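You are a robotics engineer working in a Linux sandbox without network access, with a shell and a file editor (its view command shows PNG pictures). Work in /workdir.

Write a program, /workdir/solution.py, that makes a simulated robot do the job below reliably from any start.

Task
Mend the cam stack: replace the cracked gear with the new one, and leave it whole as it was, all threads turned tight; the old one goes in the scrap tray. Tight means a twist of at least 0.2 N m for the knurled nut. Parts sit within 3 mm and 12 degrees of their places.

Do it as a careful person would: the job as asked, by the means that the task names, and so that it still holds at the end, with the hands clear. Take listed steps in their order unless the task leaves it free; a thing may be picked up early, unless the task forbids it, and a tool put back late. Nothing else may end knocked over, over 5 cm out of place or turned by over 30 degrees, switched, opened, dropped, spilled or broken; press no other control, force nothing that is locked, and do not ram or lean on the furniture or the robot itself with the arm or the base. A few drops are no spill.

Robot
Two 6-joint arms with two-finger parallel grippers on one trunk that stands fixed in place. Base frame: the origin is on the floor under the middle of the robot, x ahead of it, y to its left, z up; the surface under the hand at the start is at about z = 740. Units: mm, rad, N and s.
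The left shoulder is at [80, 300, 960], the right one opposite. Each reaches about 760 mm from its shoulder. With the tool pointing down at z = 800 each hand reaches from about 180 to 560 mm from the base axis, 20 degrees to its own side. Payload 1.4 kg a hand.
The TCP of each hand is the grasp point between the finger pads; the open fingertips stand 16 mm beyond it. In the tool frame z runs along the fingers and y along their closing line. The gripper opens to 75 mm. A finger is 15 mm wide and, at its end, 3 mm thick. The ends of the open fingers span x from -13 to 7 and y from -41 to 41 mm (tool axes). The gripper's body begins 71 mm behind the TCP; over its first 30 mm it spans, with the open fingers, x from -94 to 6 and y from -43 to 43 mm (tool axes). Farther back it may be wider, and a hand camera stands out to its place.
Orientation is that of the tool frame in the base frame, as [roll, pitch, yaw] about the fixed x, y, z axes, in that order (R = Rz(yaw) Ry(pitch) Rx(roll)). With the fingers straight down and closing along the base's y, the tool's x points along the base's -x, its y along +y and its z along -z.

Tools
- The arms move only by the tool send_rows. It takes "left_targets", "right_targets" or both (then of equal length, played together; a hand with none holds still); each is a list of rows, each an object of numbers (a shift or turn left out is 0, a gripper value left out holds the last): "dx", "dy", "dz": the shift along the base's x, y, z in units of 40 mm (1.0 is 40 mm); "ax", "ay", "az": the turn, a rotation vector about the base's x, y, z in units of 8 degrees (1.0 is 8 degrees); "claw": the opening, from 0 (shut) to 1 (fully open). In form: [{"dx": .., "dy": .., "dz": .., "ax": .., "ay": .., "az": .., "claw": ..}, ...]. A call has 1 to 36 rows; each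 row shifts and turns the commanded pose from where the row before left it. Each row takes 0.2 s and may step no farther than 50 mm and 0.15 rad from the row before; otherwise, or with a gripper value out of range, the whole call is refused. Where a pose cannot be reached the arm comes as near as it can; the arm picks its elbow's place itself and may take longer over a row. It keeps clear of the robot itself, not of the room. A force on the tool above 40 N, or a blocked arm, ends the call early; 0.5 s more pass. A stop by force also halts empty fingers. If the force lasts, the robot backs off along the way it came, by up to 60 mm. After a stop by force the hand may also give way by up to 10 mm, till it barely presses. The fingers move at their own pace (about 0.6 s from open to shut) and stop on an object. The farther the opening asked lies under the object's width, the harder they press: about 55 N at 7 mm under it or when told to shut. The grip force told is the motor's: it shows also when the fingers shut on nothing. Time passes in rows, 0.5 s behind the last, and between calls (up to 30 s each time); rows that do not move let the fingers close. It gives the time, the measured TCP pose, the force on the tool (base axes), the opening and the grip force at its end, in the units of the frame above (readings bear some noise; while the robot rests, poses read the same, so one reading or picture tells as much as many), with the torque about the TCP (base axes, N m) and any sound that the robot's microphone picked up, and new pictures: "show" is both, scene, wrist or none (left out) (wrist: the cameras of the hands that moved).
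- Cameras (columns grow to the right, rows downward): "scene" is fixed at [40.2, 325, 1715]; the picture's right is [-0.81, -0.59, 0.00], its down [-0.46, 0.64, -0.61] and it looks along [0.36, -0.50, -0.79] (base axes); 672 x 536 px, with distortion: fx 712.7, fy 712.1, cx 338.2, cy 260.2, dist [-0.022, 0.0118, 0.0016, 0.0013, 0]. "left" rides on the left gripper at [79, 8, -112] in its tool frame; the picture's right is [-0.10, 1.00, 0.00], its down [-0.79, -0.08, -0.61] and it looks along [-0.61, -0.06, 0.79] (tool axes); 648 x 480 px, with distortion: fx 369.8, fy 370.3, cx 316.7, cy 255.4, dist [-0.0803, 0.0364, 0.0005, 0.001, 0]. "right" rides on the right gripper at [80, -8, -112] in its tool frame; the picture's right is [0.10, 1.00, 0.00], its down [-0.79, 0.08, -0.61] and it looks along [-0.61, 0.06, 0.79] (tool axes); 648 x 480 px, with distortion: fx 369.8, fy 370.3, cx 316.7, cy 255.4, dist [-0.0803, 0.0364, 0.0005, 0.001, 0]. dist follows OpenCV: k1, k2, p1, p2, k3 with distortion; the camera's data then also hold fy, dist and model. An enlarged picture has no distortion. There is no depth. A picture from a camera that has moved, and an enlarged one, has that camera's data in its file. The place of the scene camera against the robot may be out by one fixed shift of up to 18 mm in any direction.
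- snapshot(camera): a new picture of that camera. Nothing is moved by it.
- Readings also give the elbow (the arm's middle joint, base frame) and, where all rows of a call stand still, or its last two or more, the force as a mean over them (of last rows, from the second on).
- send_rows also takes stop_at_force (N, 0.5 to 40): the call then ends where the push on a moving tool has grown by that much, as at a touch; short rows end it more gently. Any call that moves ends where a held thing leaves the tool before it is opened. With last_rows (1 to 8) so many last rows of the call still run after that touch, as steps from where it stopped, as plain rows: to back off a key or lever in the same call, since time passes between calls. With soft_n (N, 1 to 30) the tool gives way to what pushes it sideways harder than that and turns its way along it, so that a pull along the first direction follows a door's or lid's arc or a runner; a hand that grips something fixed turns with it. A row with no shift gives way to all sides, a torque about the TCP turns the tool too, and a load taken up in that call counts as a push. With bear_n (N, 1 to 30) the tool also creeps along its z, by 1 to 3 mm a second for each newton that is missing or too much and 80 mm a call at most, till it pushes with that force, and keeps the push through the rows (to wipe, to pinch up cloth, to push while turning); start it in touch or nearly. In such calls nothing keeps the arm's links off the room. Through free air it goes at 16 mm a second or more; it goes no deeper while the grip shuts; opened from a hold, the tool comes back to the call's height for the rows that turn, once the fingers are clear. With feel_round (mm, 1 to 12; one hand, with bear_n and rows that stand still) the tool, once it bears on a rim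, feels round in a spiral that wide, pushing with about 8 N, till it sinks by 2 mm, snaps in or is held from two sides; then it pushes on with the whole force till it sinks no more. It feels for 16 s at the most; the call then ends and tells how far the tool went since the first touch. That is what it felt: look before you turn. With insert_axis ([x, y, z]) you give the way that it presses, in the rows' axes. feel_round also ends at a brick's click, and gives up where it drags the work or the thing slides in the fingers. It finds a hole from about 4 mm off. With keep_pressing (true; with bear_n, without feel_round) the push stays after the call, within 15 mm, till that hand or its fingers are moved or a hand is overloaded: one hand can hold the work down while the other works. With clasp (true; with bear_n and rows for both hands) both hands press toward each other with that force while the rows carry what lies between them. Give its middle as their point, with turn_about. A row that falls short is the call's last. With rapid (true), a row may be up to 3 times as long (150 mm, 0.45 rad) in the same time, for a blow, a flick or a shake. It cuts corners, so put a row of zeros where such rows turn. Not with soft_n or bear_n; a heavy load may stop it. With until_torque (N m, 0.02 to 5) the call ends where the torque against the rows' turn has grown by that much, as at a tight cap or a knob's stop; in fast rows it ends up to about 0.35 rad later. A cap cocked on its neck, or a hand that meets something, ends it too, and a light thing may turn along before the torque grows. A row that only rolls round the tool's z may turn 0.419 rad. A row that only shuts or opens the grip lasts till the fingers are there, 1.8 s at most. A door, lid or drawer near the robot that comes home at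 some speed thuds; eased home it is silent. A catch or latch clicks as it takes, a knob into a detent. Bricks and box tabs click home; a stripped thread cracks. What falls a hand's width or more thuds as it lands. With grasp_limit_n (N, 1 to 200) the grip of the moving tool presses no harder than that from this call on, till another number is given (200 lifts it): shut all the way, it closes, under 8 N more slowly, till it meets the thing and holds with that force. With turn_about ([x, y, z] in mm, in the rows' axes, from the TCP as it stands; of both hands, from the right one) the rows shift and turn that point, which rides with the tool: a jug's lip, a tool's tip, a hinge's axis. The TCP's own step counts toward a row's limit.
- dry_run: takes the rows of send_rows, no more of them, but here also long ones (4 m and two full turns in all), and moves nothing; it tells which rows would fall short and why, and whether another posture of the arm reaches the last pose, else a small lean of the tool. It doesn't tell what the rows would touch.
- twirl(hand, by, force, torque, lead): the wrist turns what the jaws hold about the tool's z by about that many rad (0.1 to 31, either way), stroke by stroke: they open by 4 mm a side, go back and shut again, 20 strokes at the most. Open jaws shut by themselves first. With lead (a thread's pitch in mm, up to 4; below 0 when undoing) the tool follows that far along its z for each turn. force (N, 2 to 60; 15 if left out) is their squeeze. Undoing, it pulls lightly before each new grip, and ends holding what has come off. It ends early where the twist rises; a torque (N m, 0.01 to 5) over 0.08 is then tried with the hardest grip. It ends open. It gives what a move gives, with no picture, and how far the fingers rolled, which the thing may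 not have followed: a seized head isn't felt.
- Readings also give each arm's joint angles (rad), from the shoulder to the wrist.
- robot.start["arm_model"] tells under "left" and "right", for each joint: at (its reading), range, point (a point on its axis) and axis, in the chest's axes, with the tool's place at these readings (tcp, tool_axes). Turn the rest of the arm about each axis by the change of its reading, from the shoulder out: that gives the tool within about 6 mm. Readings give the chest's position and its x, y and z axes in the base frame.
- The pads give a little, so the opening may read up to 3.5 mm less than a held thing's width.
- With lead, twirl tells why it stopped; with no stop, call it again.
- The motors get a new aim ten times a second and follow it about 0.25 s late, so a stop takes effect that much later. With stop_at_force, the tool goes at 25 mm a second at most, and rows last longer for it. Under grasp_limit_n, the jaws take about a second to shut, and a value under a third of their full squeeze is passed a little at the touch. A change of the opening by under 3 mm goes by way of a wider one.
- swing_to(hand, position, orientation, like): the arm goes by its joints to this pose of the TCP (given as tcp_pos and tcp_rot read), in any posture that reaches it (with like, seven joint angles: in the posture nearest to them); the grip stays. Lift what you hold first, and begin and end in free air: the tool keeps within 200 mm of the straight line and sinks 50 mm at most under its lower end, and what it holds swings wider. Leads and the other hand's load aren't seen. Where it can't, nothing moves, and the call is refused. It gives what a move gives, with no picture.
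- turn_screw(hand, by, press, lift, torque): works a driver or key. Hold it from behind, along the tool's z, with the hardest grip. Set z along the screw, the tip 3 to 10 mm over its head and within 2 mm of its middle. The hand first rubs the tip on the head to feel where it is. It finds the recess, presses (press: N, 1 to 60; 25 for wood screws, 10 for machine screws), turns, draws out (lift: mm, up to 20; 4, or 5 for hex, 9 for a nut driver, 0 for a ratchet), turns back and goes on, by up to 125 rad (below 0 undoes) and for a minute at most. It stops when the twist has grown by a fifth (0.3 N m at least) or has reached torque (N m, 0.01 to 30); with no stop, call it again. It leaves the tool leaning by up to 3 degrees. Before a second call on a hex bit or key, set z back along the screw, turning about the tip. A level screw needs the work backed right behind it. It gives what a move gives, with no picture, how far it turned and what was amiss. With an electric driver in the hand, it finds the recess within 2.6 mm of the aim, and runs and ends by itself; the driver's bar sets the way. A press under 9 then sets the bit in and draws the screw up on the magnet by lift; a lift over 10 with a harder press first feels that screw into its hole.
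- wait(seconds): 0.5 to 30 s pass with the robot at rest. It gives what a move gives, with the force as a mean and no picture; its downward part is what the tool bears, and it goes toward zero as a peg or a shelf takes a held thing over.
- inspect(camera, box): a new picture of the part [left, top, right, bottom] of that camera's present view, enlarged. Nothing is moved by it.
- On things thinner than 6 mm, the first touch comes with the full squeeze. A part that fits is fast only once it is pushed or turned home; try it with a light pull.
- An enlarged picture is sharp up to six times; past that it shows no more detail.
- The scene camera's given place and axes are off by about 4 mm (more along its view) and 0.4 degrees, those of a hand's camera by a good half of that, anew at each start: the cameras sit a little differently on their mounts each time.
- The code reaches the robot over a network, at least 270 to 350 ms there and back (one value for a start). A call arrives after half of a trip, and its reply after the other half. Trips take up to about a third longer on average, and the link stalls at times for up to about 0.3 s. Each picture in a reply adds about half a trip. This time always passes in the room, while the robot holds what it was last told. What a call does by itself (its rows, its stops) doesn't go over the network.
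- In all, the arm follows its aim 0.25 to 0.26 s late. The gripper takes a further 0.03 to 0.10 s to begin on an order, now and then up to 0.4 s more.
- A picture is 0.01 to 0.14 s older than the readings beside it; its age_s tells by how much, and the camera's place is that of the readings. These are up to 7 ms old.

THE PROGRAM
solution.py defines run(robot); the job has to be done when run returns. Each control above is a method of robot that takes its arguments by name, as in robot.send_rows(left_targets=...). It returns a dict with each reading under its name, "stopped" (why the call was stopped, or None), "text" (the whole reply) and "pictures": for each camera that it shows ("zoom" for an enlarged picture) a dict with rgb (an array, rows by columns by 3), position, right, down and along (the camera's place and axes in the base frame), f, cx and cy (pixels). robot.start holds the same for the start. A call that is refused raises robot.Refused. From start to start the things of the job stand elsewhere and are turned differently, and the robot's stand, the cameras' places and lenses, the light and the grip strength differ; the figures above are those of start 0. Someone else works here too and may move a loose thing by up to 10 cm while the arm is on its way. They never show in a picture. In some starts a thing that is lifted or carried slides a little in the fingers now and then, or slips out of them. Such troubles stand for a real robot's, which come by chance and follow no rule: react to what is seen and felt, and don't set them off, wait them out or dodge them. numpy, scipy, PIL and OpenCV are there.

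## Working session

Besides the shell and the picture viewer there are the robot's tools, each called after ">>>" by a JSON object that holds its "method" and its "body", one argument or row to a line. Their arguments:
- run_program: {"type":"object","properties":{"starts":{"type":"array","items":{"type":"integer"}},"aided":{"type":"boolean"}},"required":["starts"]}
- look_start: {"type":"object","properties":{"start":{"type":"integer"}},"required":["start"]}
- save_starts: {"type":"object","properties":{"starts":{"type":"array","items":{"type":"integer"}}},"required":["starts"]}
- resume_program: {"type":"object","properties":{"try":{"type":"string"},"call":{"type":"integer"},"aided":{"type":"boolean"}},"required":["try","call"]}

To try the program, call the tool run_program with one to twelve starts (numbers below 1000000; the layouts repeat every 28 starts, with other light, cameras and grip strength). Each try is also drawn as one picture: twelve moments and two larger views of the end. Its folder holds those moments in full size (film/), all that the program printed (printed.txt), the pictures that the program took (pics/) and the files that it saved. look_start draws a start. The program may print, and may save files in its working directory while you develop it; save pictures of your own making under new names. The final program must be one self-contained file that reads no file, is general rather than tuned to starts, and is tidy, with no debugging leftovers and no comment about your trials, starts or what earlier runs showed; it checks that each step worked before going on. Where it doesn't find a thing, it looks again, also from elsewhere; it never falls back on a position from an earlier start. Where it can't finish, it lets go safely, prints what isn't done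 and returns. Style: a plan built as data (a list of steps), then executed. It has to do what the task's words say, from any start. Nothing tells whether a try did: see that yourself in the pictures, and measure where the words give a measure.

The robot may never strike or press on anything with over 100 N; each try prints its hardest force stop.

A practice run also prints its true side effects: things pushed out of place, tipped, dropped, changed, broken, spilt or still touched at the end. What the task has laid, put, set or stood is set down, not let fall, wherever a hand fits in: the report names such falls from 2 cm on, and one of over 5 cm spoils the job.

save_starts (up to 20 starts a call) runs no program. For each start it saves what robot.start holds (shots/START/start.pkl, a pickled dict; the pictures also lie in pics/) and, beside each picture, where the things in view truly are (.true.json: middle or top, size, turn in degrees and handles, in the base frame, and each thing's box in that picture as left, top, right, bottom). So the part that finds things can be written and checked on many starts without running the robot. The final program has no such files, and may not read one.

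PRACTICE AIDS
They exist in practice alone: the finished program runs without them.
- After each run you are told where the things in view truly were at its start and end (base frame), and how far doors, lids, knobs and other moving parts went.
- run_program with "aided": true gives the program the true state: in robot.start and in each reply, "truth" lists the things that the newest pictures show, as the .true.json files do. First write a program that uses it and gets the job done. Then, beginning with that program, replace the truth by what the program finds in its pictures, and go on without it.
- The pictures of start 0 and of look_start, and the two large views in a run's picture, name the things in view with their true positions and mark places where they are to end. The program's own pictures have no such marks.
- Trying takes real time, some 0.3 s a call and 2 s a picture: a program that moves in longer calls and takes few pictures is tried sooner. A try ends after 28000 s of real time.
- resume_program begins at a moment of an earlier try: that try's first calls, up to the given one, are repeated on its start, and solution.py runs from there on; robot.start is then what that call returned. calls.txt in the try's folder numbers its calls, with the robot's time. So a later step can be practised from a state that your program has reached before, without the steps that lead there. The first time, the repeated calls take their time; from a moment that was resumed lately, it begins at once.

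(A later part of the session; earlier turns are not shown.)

```bash
cd /workdir; cat dev/harness.py; cat tmp/dep.py; cat src/b_parts.py
```

```text
# ================================================================ dev harness
import pickle, time, io, base64, sys, types, traceback, contextlib, zlib
np.set_printoptions(precision=2, suppress=True, linewidth=220)
LOG = []
DEV = dict(truth=None, c=None, pic=0, t0=time.time(), time=0)
SHAPES = {s.name: s for s in (*CAMS, OLD_GEAR, NEW_GEAR, PLATE, NUT, TRAY)}
def _e(X): return '%s %s' % (X[:3, 3].round(1), Rotation.from_matrix(X[:3, :3]).as_euler('xyz', degrees=True).round(1))
def _h(T): return 'tip %s h %.1f lean %.1f' % (apply(T, TIP).round(1), heading_of(T), np.degrees(np.arccos(-T[2, 2])))
class Rec:
    def __init__(s, robot):
        s.r = robot; s.start = robot.start; s.Refused = robot.Refused; s._log('start', {}, robot.start)
    def _log(s, name, kw, r):
        d = {k: v for k, v in r.items() if k != 'pictures' and not k.startswith('left_')}
        d['pictures'] = {c: {k: v for k, v in p.items() if k != 'rgb'} for c, p in r.get('pictures', {}).items()}
        for c, p in r.get('pictures', {}).items():
            if c == HAND or c == 'zoom': cv2.imwrite('i%04d.png' % len(LOG), p['rgb'][:, :, ::-1]); DEV['pic'] = len(LOG)
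        if r.get('truth'): DEV['truth'] = r['truth']
        DEV['time'] = r.get('time', DEV['time'])
        if DEV['c'] is None and r.get('truth'):
            DEV['c'] = np.array([t for t in r['truth'] if t['name'] == 'cracked gear'][0]['centre']) * [1, 1, 0]
        LOG.append(dict(name=name, kw=kw, r=d, wall=time.time()))
        if 'out of reach' in r.get('text', ''): print('!!!!! OUT OF REACH', r['text'][:300])
    def __getattr__(s, name):
        def f(**kw):
            r = getattr(s.r, name)(**kw); s._log(name, kw, r); return r
        return f
def _wrap(owner, name, after):
    f = getattr(owner, name) if isinstance(owner, type) else owner[name]
    def g(*a, **k):
        r = f(*a, **k); after(r, *a, **k); return r
    setattr(owner, name, g) if isinstance(owner, type) else owner.__setitem__(name, g)
def _send(r, arm, way, **o):
    gap = next((w for w in way if np.isscalar(w)), None)
    x = LOG[-1]['r']
    print('  %d t%.0f send n%d %s %s -> %s lead %s gap %.1f F %s Mz %.2f %s' % (len(LOG) - 1, DEV['time'], len(LOG[-1]['kw'].get(HAND + '_targets', [])), '' if gap is None else 'claw %.0f' % gap, o or '', _h(arm.tool()),
          (arm.aim[:3, 3] - arm.read[:3, 3]).round(1), arm.gap, np.round(x[HAND + '_ft_force']), arm.twist, r or ''))
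_wrap(Arm, 'send', _send)
def _view(r, arm):
    LOG[-1]['cam'] = r.T; LOG[-1]['tool'] = arm.tool(); LOG[-1]['gap'] = arm.gap; LOG[-1]['balance'] = arm.balance; print('  %d look' % (len(LOG) - 1))
_wrap(Arm, 'view', _view)
_learn = Arm.learn
def learn(arm, view, fit, X, spread, trusted=False):
    a = arm.tool(); y = offset(X, fit.X); _learn(arm, view, fit, X, spread, trusted); b = arm.tool()
    print('       learn%s y %s %s n %d share %.2f tip moved %s %s' % (' base' if trusted else '', y[:3].round(1), np.degrees(y[3:5]).round(1), fit.count, fit.share, (apply(b, TIP) - apply(a, TIP)).round(1), 'REJECTED' if np.allclose(a, b, atol=1e-9) else ''))
Arm.learn = learn
def _spot(r, view, shape, X, reach, turned): DEV['spot'] = r[1]; reach >= 40 and print('     wide', shape.name, _e(r[0]), '%.2f' % r[1])
_wrap(globals(), 'spot_part', _spot)
def _fit(r, *a): DEV['fit'] = r
_wrap(globals(), 'fit_part', _fit)
def _base(r, *a): (r.count > 10 and (r.count <= 25 or r.share <= .45)) and print('       weak base', r.count, '%.2f' % r.share)
_wrap(globals(), 'fit_base', _base)
_wrap(globals(), 'spot_base', lambda r, *a: print('     spot base', r[0][:2, 3], '%.2f' % r[1]))
def _lies(r, *a):
    t = [t for t in DEV['truth'] or [] if t['name'] == 'knurled nut']; LOG[-1]['lies'] = a[1]
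    print('     lies', *('%.2f tilt %.0f az %.0f;' % (s, tilt_of(X), np.degrees(np.arctan2(X[1, 2], X[0, 2]))) for s, X in sorted(r, key=lambda o: -o[0])[:4]), 'up %.2f down %.2f' % (r[0][0], r[1][0]),
          t and DEV['c'] is not None and 'TRUE tilt %s off %s' % (t[0]['tilt'], (apply(max(r, key=lambda o: o[0])[1], (0, 0, -7.5)) + DEV['c'] - t[0]['centre']).round(1)))
_wrap(globals(), 'lies_of_nut', _lies)
_wrap(globals(), 'spot_nut', lambda r, *a: print('     wide nut', r[0][:2, 3], '%.2f' % r[1]))
_wrap(globals(), 'is_free', lambda r, v, X, R: print('     free', X[:2, 3], r))
def _truth(shape, X):
    if not DEV['truth'] or DEV['c'] is None: return ''
    name = 'pattern cam' if shape in CAMS else 'scrap' if shape is TRAY else shape.name
    ts = [t for t in DEV['truth'] if t['name'] == name]
    if not ts: return ''
    if shape is TRAY: return 'TRUE off %s yaw %.0f' % ((X[:2, 3] - ts[0]['top'][:2] + DEV['c'][:2]).round(1), wrap(2 * (yaw_of(X) - ts[0]['yaw'])) / 2)
    m = apply(X, (0, 0, -shape.height / 2)) + DEV['c']; t = min(ts, key=lambda t: norm(m - t['centre']))
    return 'TRUE off %s yaw %.0f tilt %s' % ((m - t['centre']).round(1), wrap(yaw_of(X) - t['yaw'] - 90), t['tilt'])
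def _measure(r, job, view, shape, X, spread, *a):
    f = DEV.pop('fit', None); LOG[-1].setdefault('measures', []).append((shape.name, X, spread, a, r))
    kind = {HELD: 'held', RESTING: 'rest', THREADED: 'thr', CLIMBING: 'climb'}.get(tuple(spread), 'other')
    print('     %s %s spot %.2f %s %s' % (shape.name, kind, DEV['spot'], '' if f is None else 'n %d share %.2f' % (f.count, f.share), 'NONE at ' + _e(X) if r is None else _e(r) + ' d ' + str((r[:3, 3] - X[:3, 3]).round(1)) + ' ' + _truth(shape, r)))
_wrap(Job, 'measure', _measure)
class _P(pickle.Pickler):
    def persistent_id(s, o):
        if isinstance(o, Shape): return o.name
        if isinstance(o, Rec): return 'robot'
        if isinstance(o, type) and o.__name__ in ('Job', 'Arm', 'Part', 'Links'): return o.__name__
    def reducer_override(s, o):
        if isinstance(o, (_Job, Arm, Part, Links)): return object.__new__, (type(o),), o.__dict__
        return NotImplemented
def _dump(job, k):
    b = io.BytesIO(); _P(b, 2).dump((job, k, DEV['c']))
    print(k, len(LOG) - 1, base64.b64encode(zlib.compress(b.getvalue())).decode(), file=open('state.txt', 'a'))
def _load(robot):
    class U(pickle.Unpickler):
        def persistent_load(s, n): return robot if n == 'robot' else SHAPES.get(n) or globals()[n]
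    return U(io.BytesIO(zlib.decompress(base64.b64decode(STATE)))).load()
_attempt, _run, _plan, _Job = attempt, run, plan, Job
def _tr():
    t = DEV['truth'] or []
    xs = sorted([x for x in t if x['name'] in ('knurled nut', 'pressure plate', 'pattern cam', 'new gear', 'cracked gear') and norm(np.array(x['centre'][:2]) - DEV['c'][:2]) < 10], key=lambda x: -x['centre'][2])
    return ' '.join('%d' % x['yaw'] for x in xs) + ' xyz ' + ' '.join('%d,%d,%d' % tuple(np.array(x['centre']) - DEV['c']) for x in xs[:4])
_wrap(Job, 'stroke', lambda r, *a, **k: print('     S', _tr()))
_wrap(Job, 'check_stack', lambda r, job: print('CHECK', job.askew, '%.1f' % yaw_of(DEV['fit'].X), _tr()))
_wrap(Job, 'tighten', lambda r, *a, **k: print('TIGHT', _tr()))
def attempt(job, name, step, *a):
    names = [s[0] for s in _plan(job)]; k = names.index(name) if name in names else -1
    print('=== %d %s  call %d t %.0f wall %.0f' % (k, name, len(LOG) - 1, DEV['time'], time.time() - DEV['t0'])); _dump(job, k); pickle.dump(LOG, open('log.pkl', 'wb'))
    if k == STOP: raise SystemExit
    return _attempt(job, name, step, *a)
def run(robot):
    global Job, plan
    with open('out.txt', 'w', buffering=1) as fh, contextlib.redirect_stdout(fh):
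        try:
            robot = Rec(robot)
            if STATE:
                job, k, DEV['c'] = _load(robot)
                k = k if 0 <= k < 25 else 23; job.askew = False; job.arm.note(robot.start)
                Job = lambda robot: job; plan = lambda job: _plan(job)[k:]
                _run(robot)
            else: _run(robot)
        except SystemExit: pass
        except Exception: traceback.print_exc(file=fh)
        print('END t %.0f wall %.0f' % (DEV['time'], time.time() - DEV['t0'])); pickle.dump(LOG, open('log.pkl', 'wb'))
    for l in open('out.txt'):
        if not l.startswith((' ', '===')): print(l.rstrip())
_wrap(Part, 'held_well', lambda r, p, d: print('     DEPTH %.1f' % d, p.shape.name, 'shaft' if p.on_shaft else 'mat', r))
_wrap(Job, 'ease_round', lambda r, *a, **k: print('     E', r, _tr()))
import re,sys,glob
for f in sorted(glob.glob('runs/%s_start*/out.txt'%sys.argv[1])):
    L=open(f,errors='ignore').read().split('\n'); out=[]
    for i,l in enumerate(L):
        if 'DEPTH' in l:
            s=[x for x in L[max(0,i-30):i] if ' send ' in x][-3:]
            z=[float(re.search(r'tip \[\s*(\S+)\s+(\S+)\s+(\S+?)\s*\]',x).group(3)) for x in s]
            w=l.split(); out.append('%s%s%s(%+.1f)'%(w[1],w[-2][0],'' if w[-1]=='True' else '!',z[-1]-z[-2]))
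    print(f[5:17],' '.join(out))


# ---------------------------------------------------------------- the kit
# The stack's frame has the base's axes, its origin on the floor under the shaft, the key toward -x.
# A part's frame lies in the middle of its top face, its keyway toward -x.

TABLE, TRAY_FLOOR, BASE_TOP, BOSS, POST_TOP = 740.0, 744.0, 748.0, 774.0, 794.0
KEY_TOP, SHOULDER, THREAD_TOP, STUD_TOP = 848.0, 858.0, 865.0, 873.0
PITCH = 1.25
KIT_BORDER, RIGHT_BORDER = 240.0, -350.0
MAT, METAL = np.array([124.0, 139.0, 111.0]), (160, 156, 150)


def loop(points, z=0.0):
    """A closed line in a level plane, with its inside to the left."""
    return np.c_[points, np.full(len(points), z)]


def circle(radius, z=0.0, count=60):
    angles = np.arange(count) * 2 * np.pi / count
    return loop(np.c_[np.cos(angles) * radius, np.sin(angles) * radius], z)


def oblong(x, y, corner):
    ring = circle(1, count=24) @ turn((0, 0, -0.13))
    return corner * ring + np.sign(ring) * (x - corner, y - corner, 0)


def lobed(radii, lobes, phase=0.0, profile=()):
    """A rim that goes from each lobe (0, 1) down to the next hollow (1, 0) by the profile's points."""
    angles = np.arange(0, 360, 0.5)
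    share = np.interp(abs(wrap((angles - phase) * lobes)) / 180, *zip((0, 1), *profile, (1, 0)))
    return circle(np.interp(share, (0, 1), radii), count=len(angles))


def box(x, y, z):
    return np.array([(a, b, c) for a in x for b in y for c in z], float)


def tube(radius, low, high):
    return np.r_[circle(radius, low, 16), circle(radius, high, 16)]


def sampled(line, step):
    """Points along an open line, and its direction at each."""
    along = np.r_[0, np.cumsum(norm(np.diff(line, axis=0), axis=1))]
    s = np.arange(step / 2, along[-1], step)
    P, before, after = (np.array([np.interp(s + d, along, c) for c in line.T]).T for d in (0, -step / 3, step / 3))
    return P, (after - before) / norm(after - before, axis=1)[:, None]


def closed(line):
    return np.r_[line, line[:1]]


@dataclass(eq=False)
class Shape:
    """A flat thing: its colour in half shade, how deep its wall shows, the rim of its top, the holes and
    marks on it, and how far it may swing round when it is handled."""
    name: str
    colour: tuple
    height: float
    wall: float
    rim: np.ndarray
    marks: list
    period: float = 360
    yaw_step: float = 3
    swing: float = 15
    shine: float = 0.9

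    @property
    def radius(self):
        return norm(self.rim, axis=1).max()

    @property
    def body(self):
        return tube(self.radius + 1, -self.height, 0)

    def edges(self, eye):
        """Points on the edges that show from there, and their directions."""
        step = self.radius / 40
        P, D = sampled(closed(self.rim), step)
        foot = P - (0, 0, self.wall)
        sight = (eye - foot)[:, :2] / norm((eye - foot)[:, :2], axis=1)[:, None]
        near = (sight[:, 0] * D[:, 1] - sight[:, 1] * D[:, 0] > 0.3) & ((foot[:, :2] * sight).sum(1) > 0)
        near &= self.wall > 0
        lines = [(P, D), (foot[near], D[near]), *(sampled(closed(mark[::-1]), step) for mark in self.marks)]
        return [np.concatenate(column) for column in zip(*lines)]


BASE = loop([(-37, -62), (53, -62), (53, 62), (-37, 62)])
WORM = [*(box((28, 44), ends, (BASE_TOP, POST_TOP)) for ends in ((-43, -29), (29, 43))),
        *(apply(pose((36, 0, 782), euler((90, 0, 0))), tube(r, -half, half)) for r, half in ((9, 16), (4.5, 51)))]
KEYED_HOLE = loop([(-5.9, -2.7), *np.roll(circle(6.5)[:, :2], 25, 0)[:51], (-5.9, 2.7), (-9.3, 2.7), (-9.3, -2.7)])
ARROW = loop([(-16.8, -2.9), (-10.4, 0), (-16.8, 2.9)])

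CAMS = [Shape(name + " cam", colour, 10, 7, lobed((20.85, 23.85), *lobes), [KEYED_HOLE, ARROW])
        for name, colour, *lobes in (("red", (125, 37, 33), 9, 30, [(0.375, 1), (0.6, 0)]),
                                     ("blue", (33, 52, 88), 3, 30, [(0.2, 0.92), (0.8, 0.08)]),
                                     ("yellow", (145, 117, 29), 4, 45, [(0.33, 0.87), (0.67, 0.5)]),
                                     ("green", (37, 80, 43), 4, 0, [(0.6, 1), (0.845, 0)]),
                                     ("black", (38, 36, 34), 6, 30),
                                     ("orange", (132, 64, 26), 5, 54, [(0.44, 1), (0.555, 0)]))]
OLD_GEAR, NEW_GEAR = (Shape(name, colour, 16, 12, lobed((24, 26), 40), [KEYED_HOLE], yaw_step=1.5, swing=4)
                      for name, colour in (("cracked gear", (95, 72, 39)), ("new gear", (165, 160, 147))))
PLATE = Shape("pressure plate", (115, 111, 103), 8, 0, circle(16.8, -1.15, 360), [circle(7, -0.3, 360)],
              yaw_step=360, shine=1.0)
NUT = Shape("knurled nut", (95, 72, 19), 15, 9.7, lobed((12, 13), 20), [circle(4.25)], period=18, shine=1.5)
HUB = 8.0
NUT_BODY = np.r_[tube(12.8, -NUT.wall, 0), circle(HUB, -NUT.height, 16)]
TRAY = Shape("scrap tray", (165, 48, 43), 22, 22, oblong(54, 44, 8), [], period=180)
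```

```bash
cd /workdir; python3 tmp/dep.py 037; echo; grep -a -n "unscrew" runs/037_start215/out.txt | head; grep -a -A3 "claw 0" runs/037_start215/out.txt | head -80 | cut -c1-220
```

```text
037_start209 4.9s(+0.1) 5.1s(+0.0) 5.8s(+0.2) 5.4s(-0.1) 5.5s(-0.2) 5.3s(+0.1) 4.3s(+1.2) 6.5s(-0.1) 6.4m(+0.3) 4.1m(+0.4) 3.8m(+0.6) 3.1m(+1.1) 5.7m(+0.5) 4.7m(-0.3) 5.8m(+0.4) 5.7m(+0.4) 3.4m(+0.3) 9.4m(+0.1)
037_start212 5.3s(-0.4) 6.0s(-2.4) 8.6s!(-2.4) 5.9s(+0.3) 5.8s(-1.0) 5.9s(+0.0) 7.5s!(-1.2) 6.0s(-1.0) 5.6s(-0.4) 4.6s(-0.1) 7.3s(-0.2) 6.5m(-0.6) 7.6m(-2.0) 4.6m(-0.7) 6.0m(-0.9) 6.1m(-1.2) 5.6m(+0.0) 5.5m(-0.2) 5.3m(-0.2) 6.0m(-1.8) 10.1m(-0.9)
037_start215 
037_start222 2.7s(+2.2) 5.0s(+1.0) 4.9s(-0.4) 7.1s(-0.9) 4.1s(+0.2) 4.1s(+0.9) 5.6s(+0.9) 7.3s(-0.1) 7.8m(-0.1) 4.7m(+0.1) 3.5m(+0.3) 4.5m(+1.3) 3.8m(+0.5) 4.7m(+0.3) 4.2m(+1.5) 2.3m!(+0.5) 3.3m(+0.5) 8.5m(+1.0)
037_start224 3.6s(+0.7) 5.3s(-0.7) 5.4s(-0.1) 3.5s(+0.2) 6.9s(-0.5) 5.8s(+0.2) 5.8s(+0.3) 7.3s(-0.1) 6.8m(+0.0) 6.8m(+0.0) 6.1m(+0.2) 4.3m(-0.8) 5.0m(+0.2) 6.6m(-0.5) 5.1m(+0.6) 5.2m(+0.1) 3.3m(+0.1) 9.2m(+0.0)
037_start225 3.8s(+0.2) 5.2s(+0.0) 5.5s(+1.2) 5.4s(+0.2) 4.8s(+1.0) 6.1s(-0.3) 5.1s(+0.3) 7.7s(+0.2) 6.8m(-0.1) 5.7m(+0.1) 4.1m(+0.0) 5.2m(+0.1) 6.1m(-0.1) 6.2m(-0.4) 4.5m(+0.0) 4.2m(+0.0) 10.3m(-0.6)
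037_start226 3.8s(+0.8) 6.2s(-0.3) 6.9s(-1.1) 5.7s(-1.1) 5.6s(+0.3) 6.7s(-0.2) 6.1s(+0.7) 7.6s(-0.4) 4.9m(+2.6) 4.6m(+0.7) 5.7m(+0.2) 4.2m(+0.2) 5.5m(+0.4) 4.7m(+0.1) 5.5m(+0.1) 3.8m(+0.4) 9.5m(+0.2)
037_start227 2.3s!(+0.6) 4.2s(+0.7) 3.9s(+0.5) 3.6s(+1.3) 4.6s(+0.9) 6.1s(-0.3) 4.8s(-0.2) 5.5s(-0.4) 6.2s(+0.3) 5.6m(+0.2) 3.8m(+1.7) 3.1m(+0.5) 4.5m(-0.3) 5.1m(+0.1) 4.6m(-0.8) 5.5m(-0.6) 2.5m!(+0.7) 4.0m(-0.1) 8.1m(+0.0)

57:=== 4 unscrew the nut  call 22 t 39 wall 55
536:unscrew the nut: the nut does not come off
1029:unscrew the nut: the nut does not come off
1532:unscrew the nut: the nut does not come off
2057:unscrew the nut: the nut does not come off
2152:unscrew the nut: the fingers missed the nut
2164:unscrew the nut: the fingers missed the nut
2202:unscrew the nut: the fingers missed the nut
2214:unscrew the nut: the fingers missed the nut
2220:Not done: unscrew the nut; set the nut aside; set the pressure plate aside; set cam 6 aside; set cam 5 aside; set cam 4 aside; set cam 3 aside; set cam 2 aside; set cam 1 aside; scrap the cracked gear; fit the new gear; fit cam 1; fit cam 2; fit cam 3; fit cam 4; fit cam 5; fit cam 6; fit the pressure plate; put the nut on; tighten the nut; check the stack
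  31 t56 send n3 claw 0 {'grasp_limit_n': 35} -> tip [  0.7  -0.7 864.4] h -90.1 lean 8.0 lead [-0.1  0.7  1.2] gap 24.4 F [-1. -1. -0.] Mz 0.00 
  32 t62 send n28  {'until_torque': 1.5} -> tip [  0.6  -0.4 865.2] h 119.4 lean 7.7 lead [-1.   1.3  0.7] gap 24.4 F [ 2. -0.  2.] Mz -0.02 
     S 118 -80 -81 -82 -82 -89 -89 -89 -89 xyz 0,0,865 0,0,854 0,-1,845 0,0,835
  33 t66 send n13 claw 41 {'rapid': True} -> tip [ -1.2   4.5 864.5] h -89.6 lean 7.9 lead [ 0.5 -1.6  3. ] gap 41.5 F [ 1.  0. -0.] Mz 0.03 
--
  36 t70 send n3 claw 0 {'grasp_limit_n': 35} -> tip [ -0.1   1.2 864.6] h -89.7 lean 8.1 lead [ 0.5 -1.4  0.8] gap 24.6 F [-1. -0. -0.] Mz -0.02 
  37 t77 send n28  {'until_torque': 1.5} -> tip [  0.4  -2.  865.3] h 119.3 lean 7.8 lead [ 0.3 -1.1  0.8] gap 24.7 F [-2. -1. -1.] Mz -0.05 
     S -34 -80 -81 -82 -82 -89 -89 -89 -89 xyz 0,0,866 0,0,854 0,-1,845 0,0,835
  38 t80 send n13 claw 41 {'rapid': True} -> tip [ -1.3   6.5 862.9] h -89.0 lean 7.7 lead [ 0.4 -2.9  4.5] gap 40.5 F [ 1. -0.  0.] Mz 0.01 
--
  41 t84 send n3 claw 0 {'grasp_limit_n': 35} -> tip [  0.   -0.  862.9] h -90.5 lean 8.1 lead [ 0.2 -1.6  3.2] gap 24.7 F [3. 0. 0.] Mz -0.01 
  42 t90 send n28  {'until_torque': 1.5} -> tip [  0.9  -1.9 863.7] h 119.4 lean 8.0 lead [-0.2 -1.1  0.9] gap 24.7 F [2. 1. 1.] Mz -0.01 
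     S 174 -80 -81 -82 -82 -89 -89 -89 -89 xyz 0,0,867 0,0,854 0,-1,845 0,0,835
  43 t94 send n13 claw 41 {'rapid': True} -> tip [ -3.3   5.3 864.2] h -89.4 lean 8.0 lead [ 2.6 -2.2  3.3] gap 41.5 F [-4. -2. -1.] Mz 0.02 
--
  49 t102 send n3 claw 0 {'grasp_limit_n': 35} -> tip [  0.2  -0.6 862.1] h -90.1 lean 8.0 lead [-0.4 -0.4  1.2] gap 24.4 F [ 0. -1. -0.] Mz 0.02 
  50 t108 send n28  {'until_torque': 1.5} -> tip [  0.3  -0.4 863.5] h 119.4 lean 7.9 lead [ 0.1 -1.   0.3] gap 24.4 F [6. 1. 0.] Mz -0.01 
     S 22 -80 -81 -82 -82 -89 -89 -89 -89 xyz 0,0,868 0,0,854 0,-1,845 0,0,835
  51 t112 send n13 claw 41 {'rapid': True} -> tip [ -3.1   6.  862.5] h -88.9 lean 7.8 lead [ 2.6 -3.8  5.5] gap 41.6 F [-3. -1. -1.] Mz 0.01 
--
  54 t117 send n3 claw 0 {'grasp_limit_n': 15} -> tip [ -0.    0.9 862.4] h -90.3 lean 8.1 lead [ 1.4 -2.   4.2] gap 24.8 F [ 2.  0. -1.] Mz -0.02 
  55 t120 send n12  {'rapid': True} -> tip [  0.8  -2.  863.1] h 119.1 lean 8.0 lead [-0.1 -1.1  1.1] gap 24.8 F [ 0.  0. -0.] Mz -0.06 
     S -129 -80 -81 -82 -82 -89 -89 -89 -89 xyz 0,0,868 0,0,854 0,-1,845 0,0,835
  56 t124 send n13 claw 41 {'rapid': True} -> tip [ -1.8   6.5 864.9] h -89.0 lean 7.7 lead [ 0.8 -2.5  3.9] gap 40.8 F [2. 0. 0.] Mz 0.02 
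--
  60 t129 send n3 claw 0 {'grasp_limit_n': 15} -> tip [ -0.3  -1.  863.8] h -90.1 lean 8.3 lead [ 1.2 -2.1  3.4] gap 24.9 F [ 0. -0.  0.] Mz 0.02 
  61 t133 send n12  {'rapid': True} -> tip [ -0.    0.4 865. ] h 119.5 lean 8.1 lead [ 0.6 -2.8  0.5] gap 24.9 F [7. 2. 2.] Mz -0.09 
     S 81 -80 -81 -82 -82 -89 -89 -89 -89 xyz 0,0,869 0,0,854 0,-1,845 0,0,835
  62 t136 send n13 claw 41 {'rapid': True} -> tip [ -1.9   6.4 864.5] h -89.0 lean 7.8 lead [ 1.2 -4.   4.9] gap 40.5 F [-5. -1. -1.] Mz 0.02 
--
  66 t142 send n3 claw 0 {'grasp_limit_n': 15} -> tip [ -0.    0.2 866.6] h -90.2 lean 8.2 lead [ 1.2 -2.4  1.9] gap 24.8 F [-0. -1.  0.] Mz 0.00 
  67 t145 send n12  {'rapid': True} -> tip [  0.6  -1.  868.1] h 119.2 lean 8.1 lead [ 0.4 -2.3  0.4] gap 24.8 F [7. 1. 2.] Mz -0.08 
     S -72 -80 -81 -82 -82 -89 -89 -89 -89 xyz 0,0,870 0,0,854 0,-1,845 0,0,835
  68 t149 send n13 claw 41 {'rapid': True} -> tip [ -1.8   6.1 865. ] h -89.3 lean 7.9 lead [ 0.8 -2.5  5.2] gap 41.0 F [3. 0. 1.] Mz -0.01 
--
  73 t156 send n3 claw 0 {'grasp_limit_n': 15} -> tip [ -0.5  -0.6 868.8] h -90.0 lean 8.1 lead [ 1.3 -1.6  0.4] gap 24.6 F [-2. -1.  0.] Mz 0.01 
  74 t159 send n12  {'rapid': True} -> tip [  0.5  -2.1 870.2] h 119.2 lean 8.1 lead [ 0.5 -0.7  0.6] gap 24.6 F [7. 2. 2.] Mz -0.04 
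     S 133 -80 -81 -82 -82 -89 -89 -89 -89 xyz 0,0,870 0,0,854 0,-1,845 0,0,835
  75 t163 send n13 claw 41 {'rapid': True} -> tip [ -1.4   6.3 867.1] h -89.0 lean 7.8 lead [ 0.6 -3.2  3.7] gap 40.8 F [-0. -0. -1.] Mz 0.01 
--
  79 t169 send n3 claw 0 {'grasp_limit_n': 15} -> tip [ -0.3  -0.9 867.4] h -90.2 lean 7.9 lead [ 0.9 -1.8  1.1] gap 24.9 F [-1.  1. -1.] Mz -0.01 
  80 t172 send n12  {'rapid': True} -> tip [  0.    0.7 868.9] h 119.2 lean 8.4 lead [ 0.8 -4.1  0.1] gap 24.9 F [7. 2. 2.] Mz -0.05 
     S -18 -80 -81 -82 -82 -89 -89 -89 -89 xyz 0,0,871 0,0,854 0,-1,845 0,0,835
  81 t175 send n13 claw 41 {'rapid': True} -> tip [  0.1   6.8 865.1] h -89.4 lean 7.7 lead [-1.  -3.2  6.2] gap 40.5 F [ 1. -0. -0.] Mz 0.07 
--
  85 t181 send n3 claw 0 {'grasp_limit_n': 15} -> tip [  0.2  -0.3 867.1] h -90.0 lean 8.0 lead [ 0.9 -2.5  3.1] gap 24.8 F [ 0. -0.  0.] Mz -0.03 
  86 t184 send n12  {'rapid': True} -> tip [  0.3  -0.4 868.2] h 119.2 lean 7.9 lead [ 0.2 -2.4  0.7] gap 24.8 F [1. 0. 2.] Mz -0.04 
     S -171 -80 -81 -82 -82 -89 -89 -89 -89 xyz 0,0,872 0,0,854 0,-1,845 0,0,835
  87 t186 send n2   -> tip [ -0.3  -0.6 868.2] h 119.2 lean 7.9 lead [ 1.2 -2.   4.9] gap 24.8 F [-2. -0. -2.] Mz -0.01 
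--
  93 t197 send n3 claw 0 {'grasp_limit_n': 15} -> tip [ -0.3   0.4 868.7] h -90.1 lean 8.0 lead [ 0.2 -2.6  2.4] gap 25.0 F [ 1. -0.  0.] Mz 0.00 
  94 t200 send n12  {'rapid': True} -> tip [  0.5  -0.7 869.1] h 119.5 lean 7.9 lead [ 0.5 -3.   1.3] gap 25.0 F [-0. -0.  0.] Mz -0.01 
     S 39 -80 -81 -82 -82 -89 -89 -89 -89 xyz 0,0,872 0,0,854 0,-1,845 0,0,835
  95 t201 send n2   -> tip [ -0.4  -0.5 871. ] h 119.6 lean 8.2 lead [ 1.3 -1.9  3.4] gap 25.0 F [-4. -1. -2.] Mz 0.02 
--
  101 t212 send n3 claw 0 {'grasp_limit_n': 15} -> tip [  0.1  -0.3 869.8] h -90.3 lean 8.0 lead [ 0. -4.  2.] gap 24.7 F [-0. -0.  0.] Mz -0.01 
  102 t215 send n12  {'rapid': True} -> tip [  0.4  -0.3 870.5] h 119.6 lean 7.9 lead [ 0.1 -2.   1. ] gap 24.7 F [2. 0. 2.] Mz -0.02 
     S -111 -80 -81 -82 -82 -89 -89 -89 -89 xyz 0,0,872 0,0,854 0,-1,845 0,0,835
  103 t216 send n2   -> tip [ -0.   -0.2 871.6] h 119.4 lean 8.0 lead [ 0.8 -2.   3.8] gap 24.7 F [-2. -0. -1.] Mz 0.02 
--
  111 t230 send n3 claw 0 {'grasp_limit_n': 15} -> tip [ -0.2  -1.  867.3] h -89.9 lean 8.1 lead [-0.3 -3.2  2.8] gap 24.9 F [0. 0. 0.] Mz -0.01 
  112 t233 send n12  {'rapid': True} -> tip [ -0.1   0.3 868.3] h 119.5 lean 8.2 lead [ 0.5 -3.4  0.7] gap 24.9 F [2. 1. 1.] Mz -0.03 
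     S 99 -80 -81 -82 -82 -89 -89 -89 -89 xyz 0,0,872 0,0,854 0,-1,845 0,0,835
  113 t234 send n2   -> tip [ -0.3   0.4 870.2] h 119.5 lean 8.3 lead [ 1.1 -3.4  2.8] gap 24.9 F [-2. -1. -1.] Mz -0.01 
--
  120 t246 send n3 claw 0 {'grasp_limit_n': 15} -> tip [  0.   -0.8 866.9] h -90.3 lean 8.1 lead [ 0.2 -2.8  4.2] gap 24.6 F [-3. -0. -0.] Mz 0.05 
  121 t249 send n12  {'rapid': True} -> tip [  0.2  -1.5 865.5] h 118.3 lean 8.2 lead [ 0.2 -1.3  3.1] gap 25.2 F [-3. -1.  1.] Mz -0.13 
     S 86 -80 -81 -82 -82 -89 -89 -89 -89 xyz 0,0,872 0,0,854 0,-1,845 0,0,835
  122 t251 send n3   -> tip [ -0.2  -0.8 865.9] h 118.9 lean 8.2 lead [ 1.1 -1.8  7.6] gap 25.0 F [-2. -1. -1.] Mz -0.01 
--
  128 t261 send n3 claw 0 {'grasp_limit_n': 15} -> tip [  0.1   0.9 869.8] h -90.2 lean 7.9 lead [ 1.3 -2.9  3.2] gap 24.2 F [-0. -0.  1.] Mz 0.01 
  129 t264 send n12  {'rapid': True} -> tip [  1.   -0.6 870.3] h 119.2 lean 8.0 lead [-0.5 -2.1  1.3] gap 24.2 F [2. 0. 1.] Mz -0.03 
     S -64 -80 -81 -82 -82 -89 -89 -89 -89 xyz 0,0,872 0,0,854 0,-1,845 0,0,835
  130 t266 send n2   -> tip [  1.    0.2 873.6] h 119.6 lean 8.0 lead [-0.3 -2.7  1.9] gap 24.2 F [ 3.  1. -0.] Mz 0.06 
--
  137 t278 send n3 claw 0 {'grasp_limit_n': 15} -> tip [ -0.3   0.2 870.4] h -90.0 lean 7.9 lead [ 0.3 -2.3  2.9] gap 24.6 F [-2.  0. -0.] Mz 0.01 
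  138 t281 send n12  {'rapid': True} -> tip [  0.3  -1.1 871.2] h 119.1 lean 8.1 lead [ 0.6 -2.4  1. ] gap 24.6 F [-4. -1.  0.] Mz -0.04 
     S 145 -80 -81 -82 -82 -89 -89 -89 -89 xyz 0,0,872 0,0,854 0,-1,845 0,0,835
  139 t282 send n2   -> tip [  0.2  -0.7 871.5] h 119.5 lean 8.3 lead [ 0.9 -2.7  4.7] gap 24.6 F [-0.  0. -2.] Mz 0.03 
--
```

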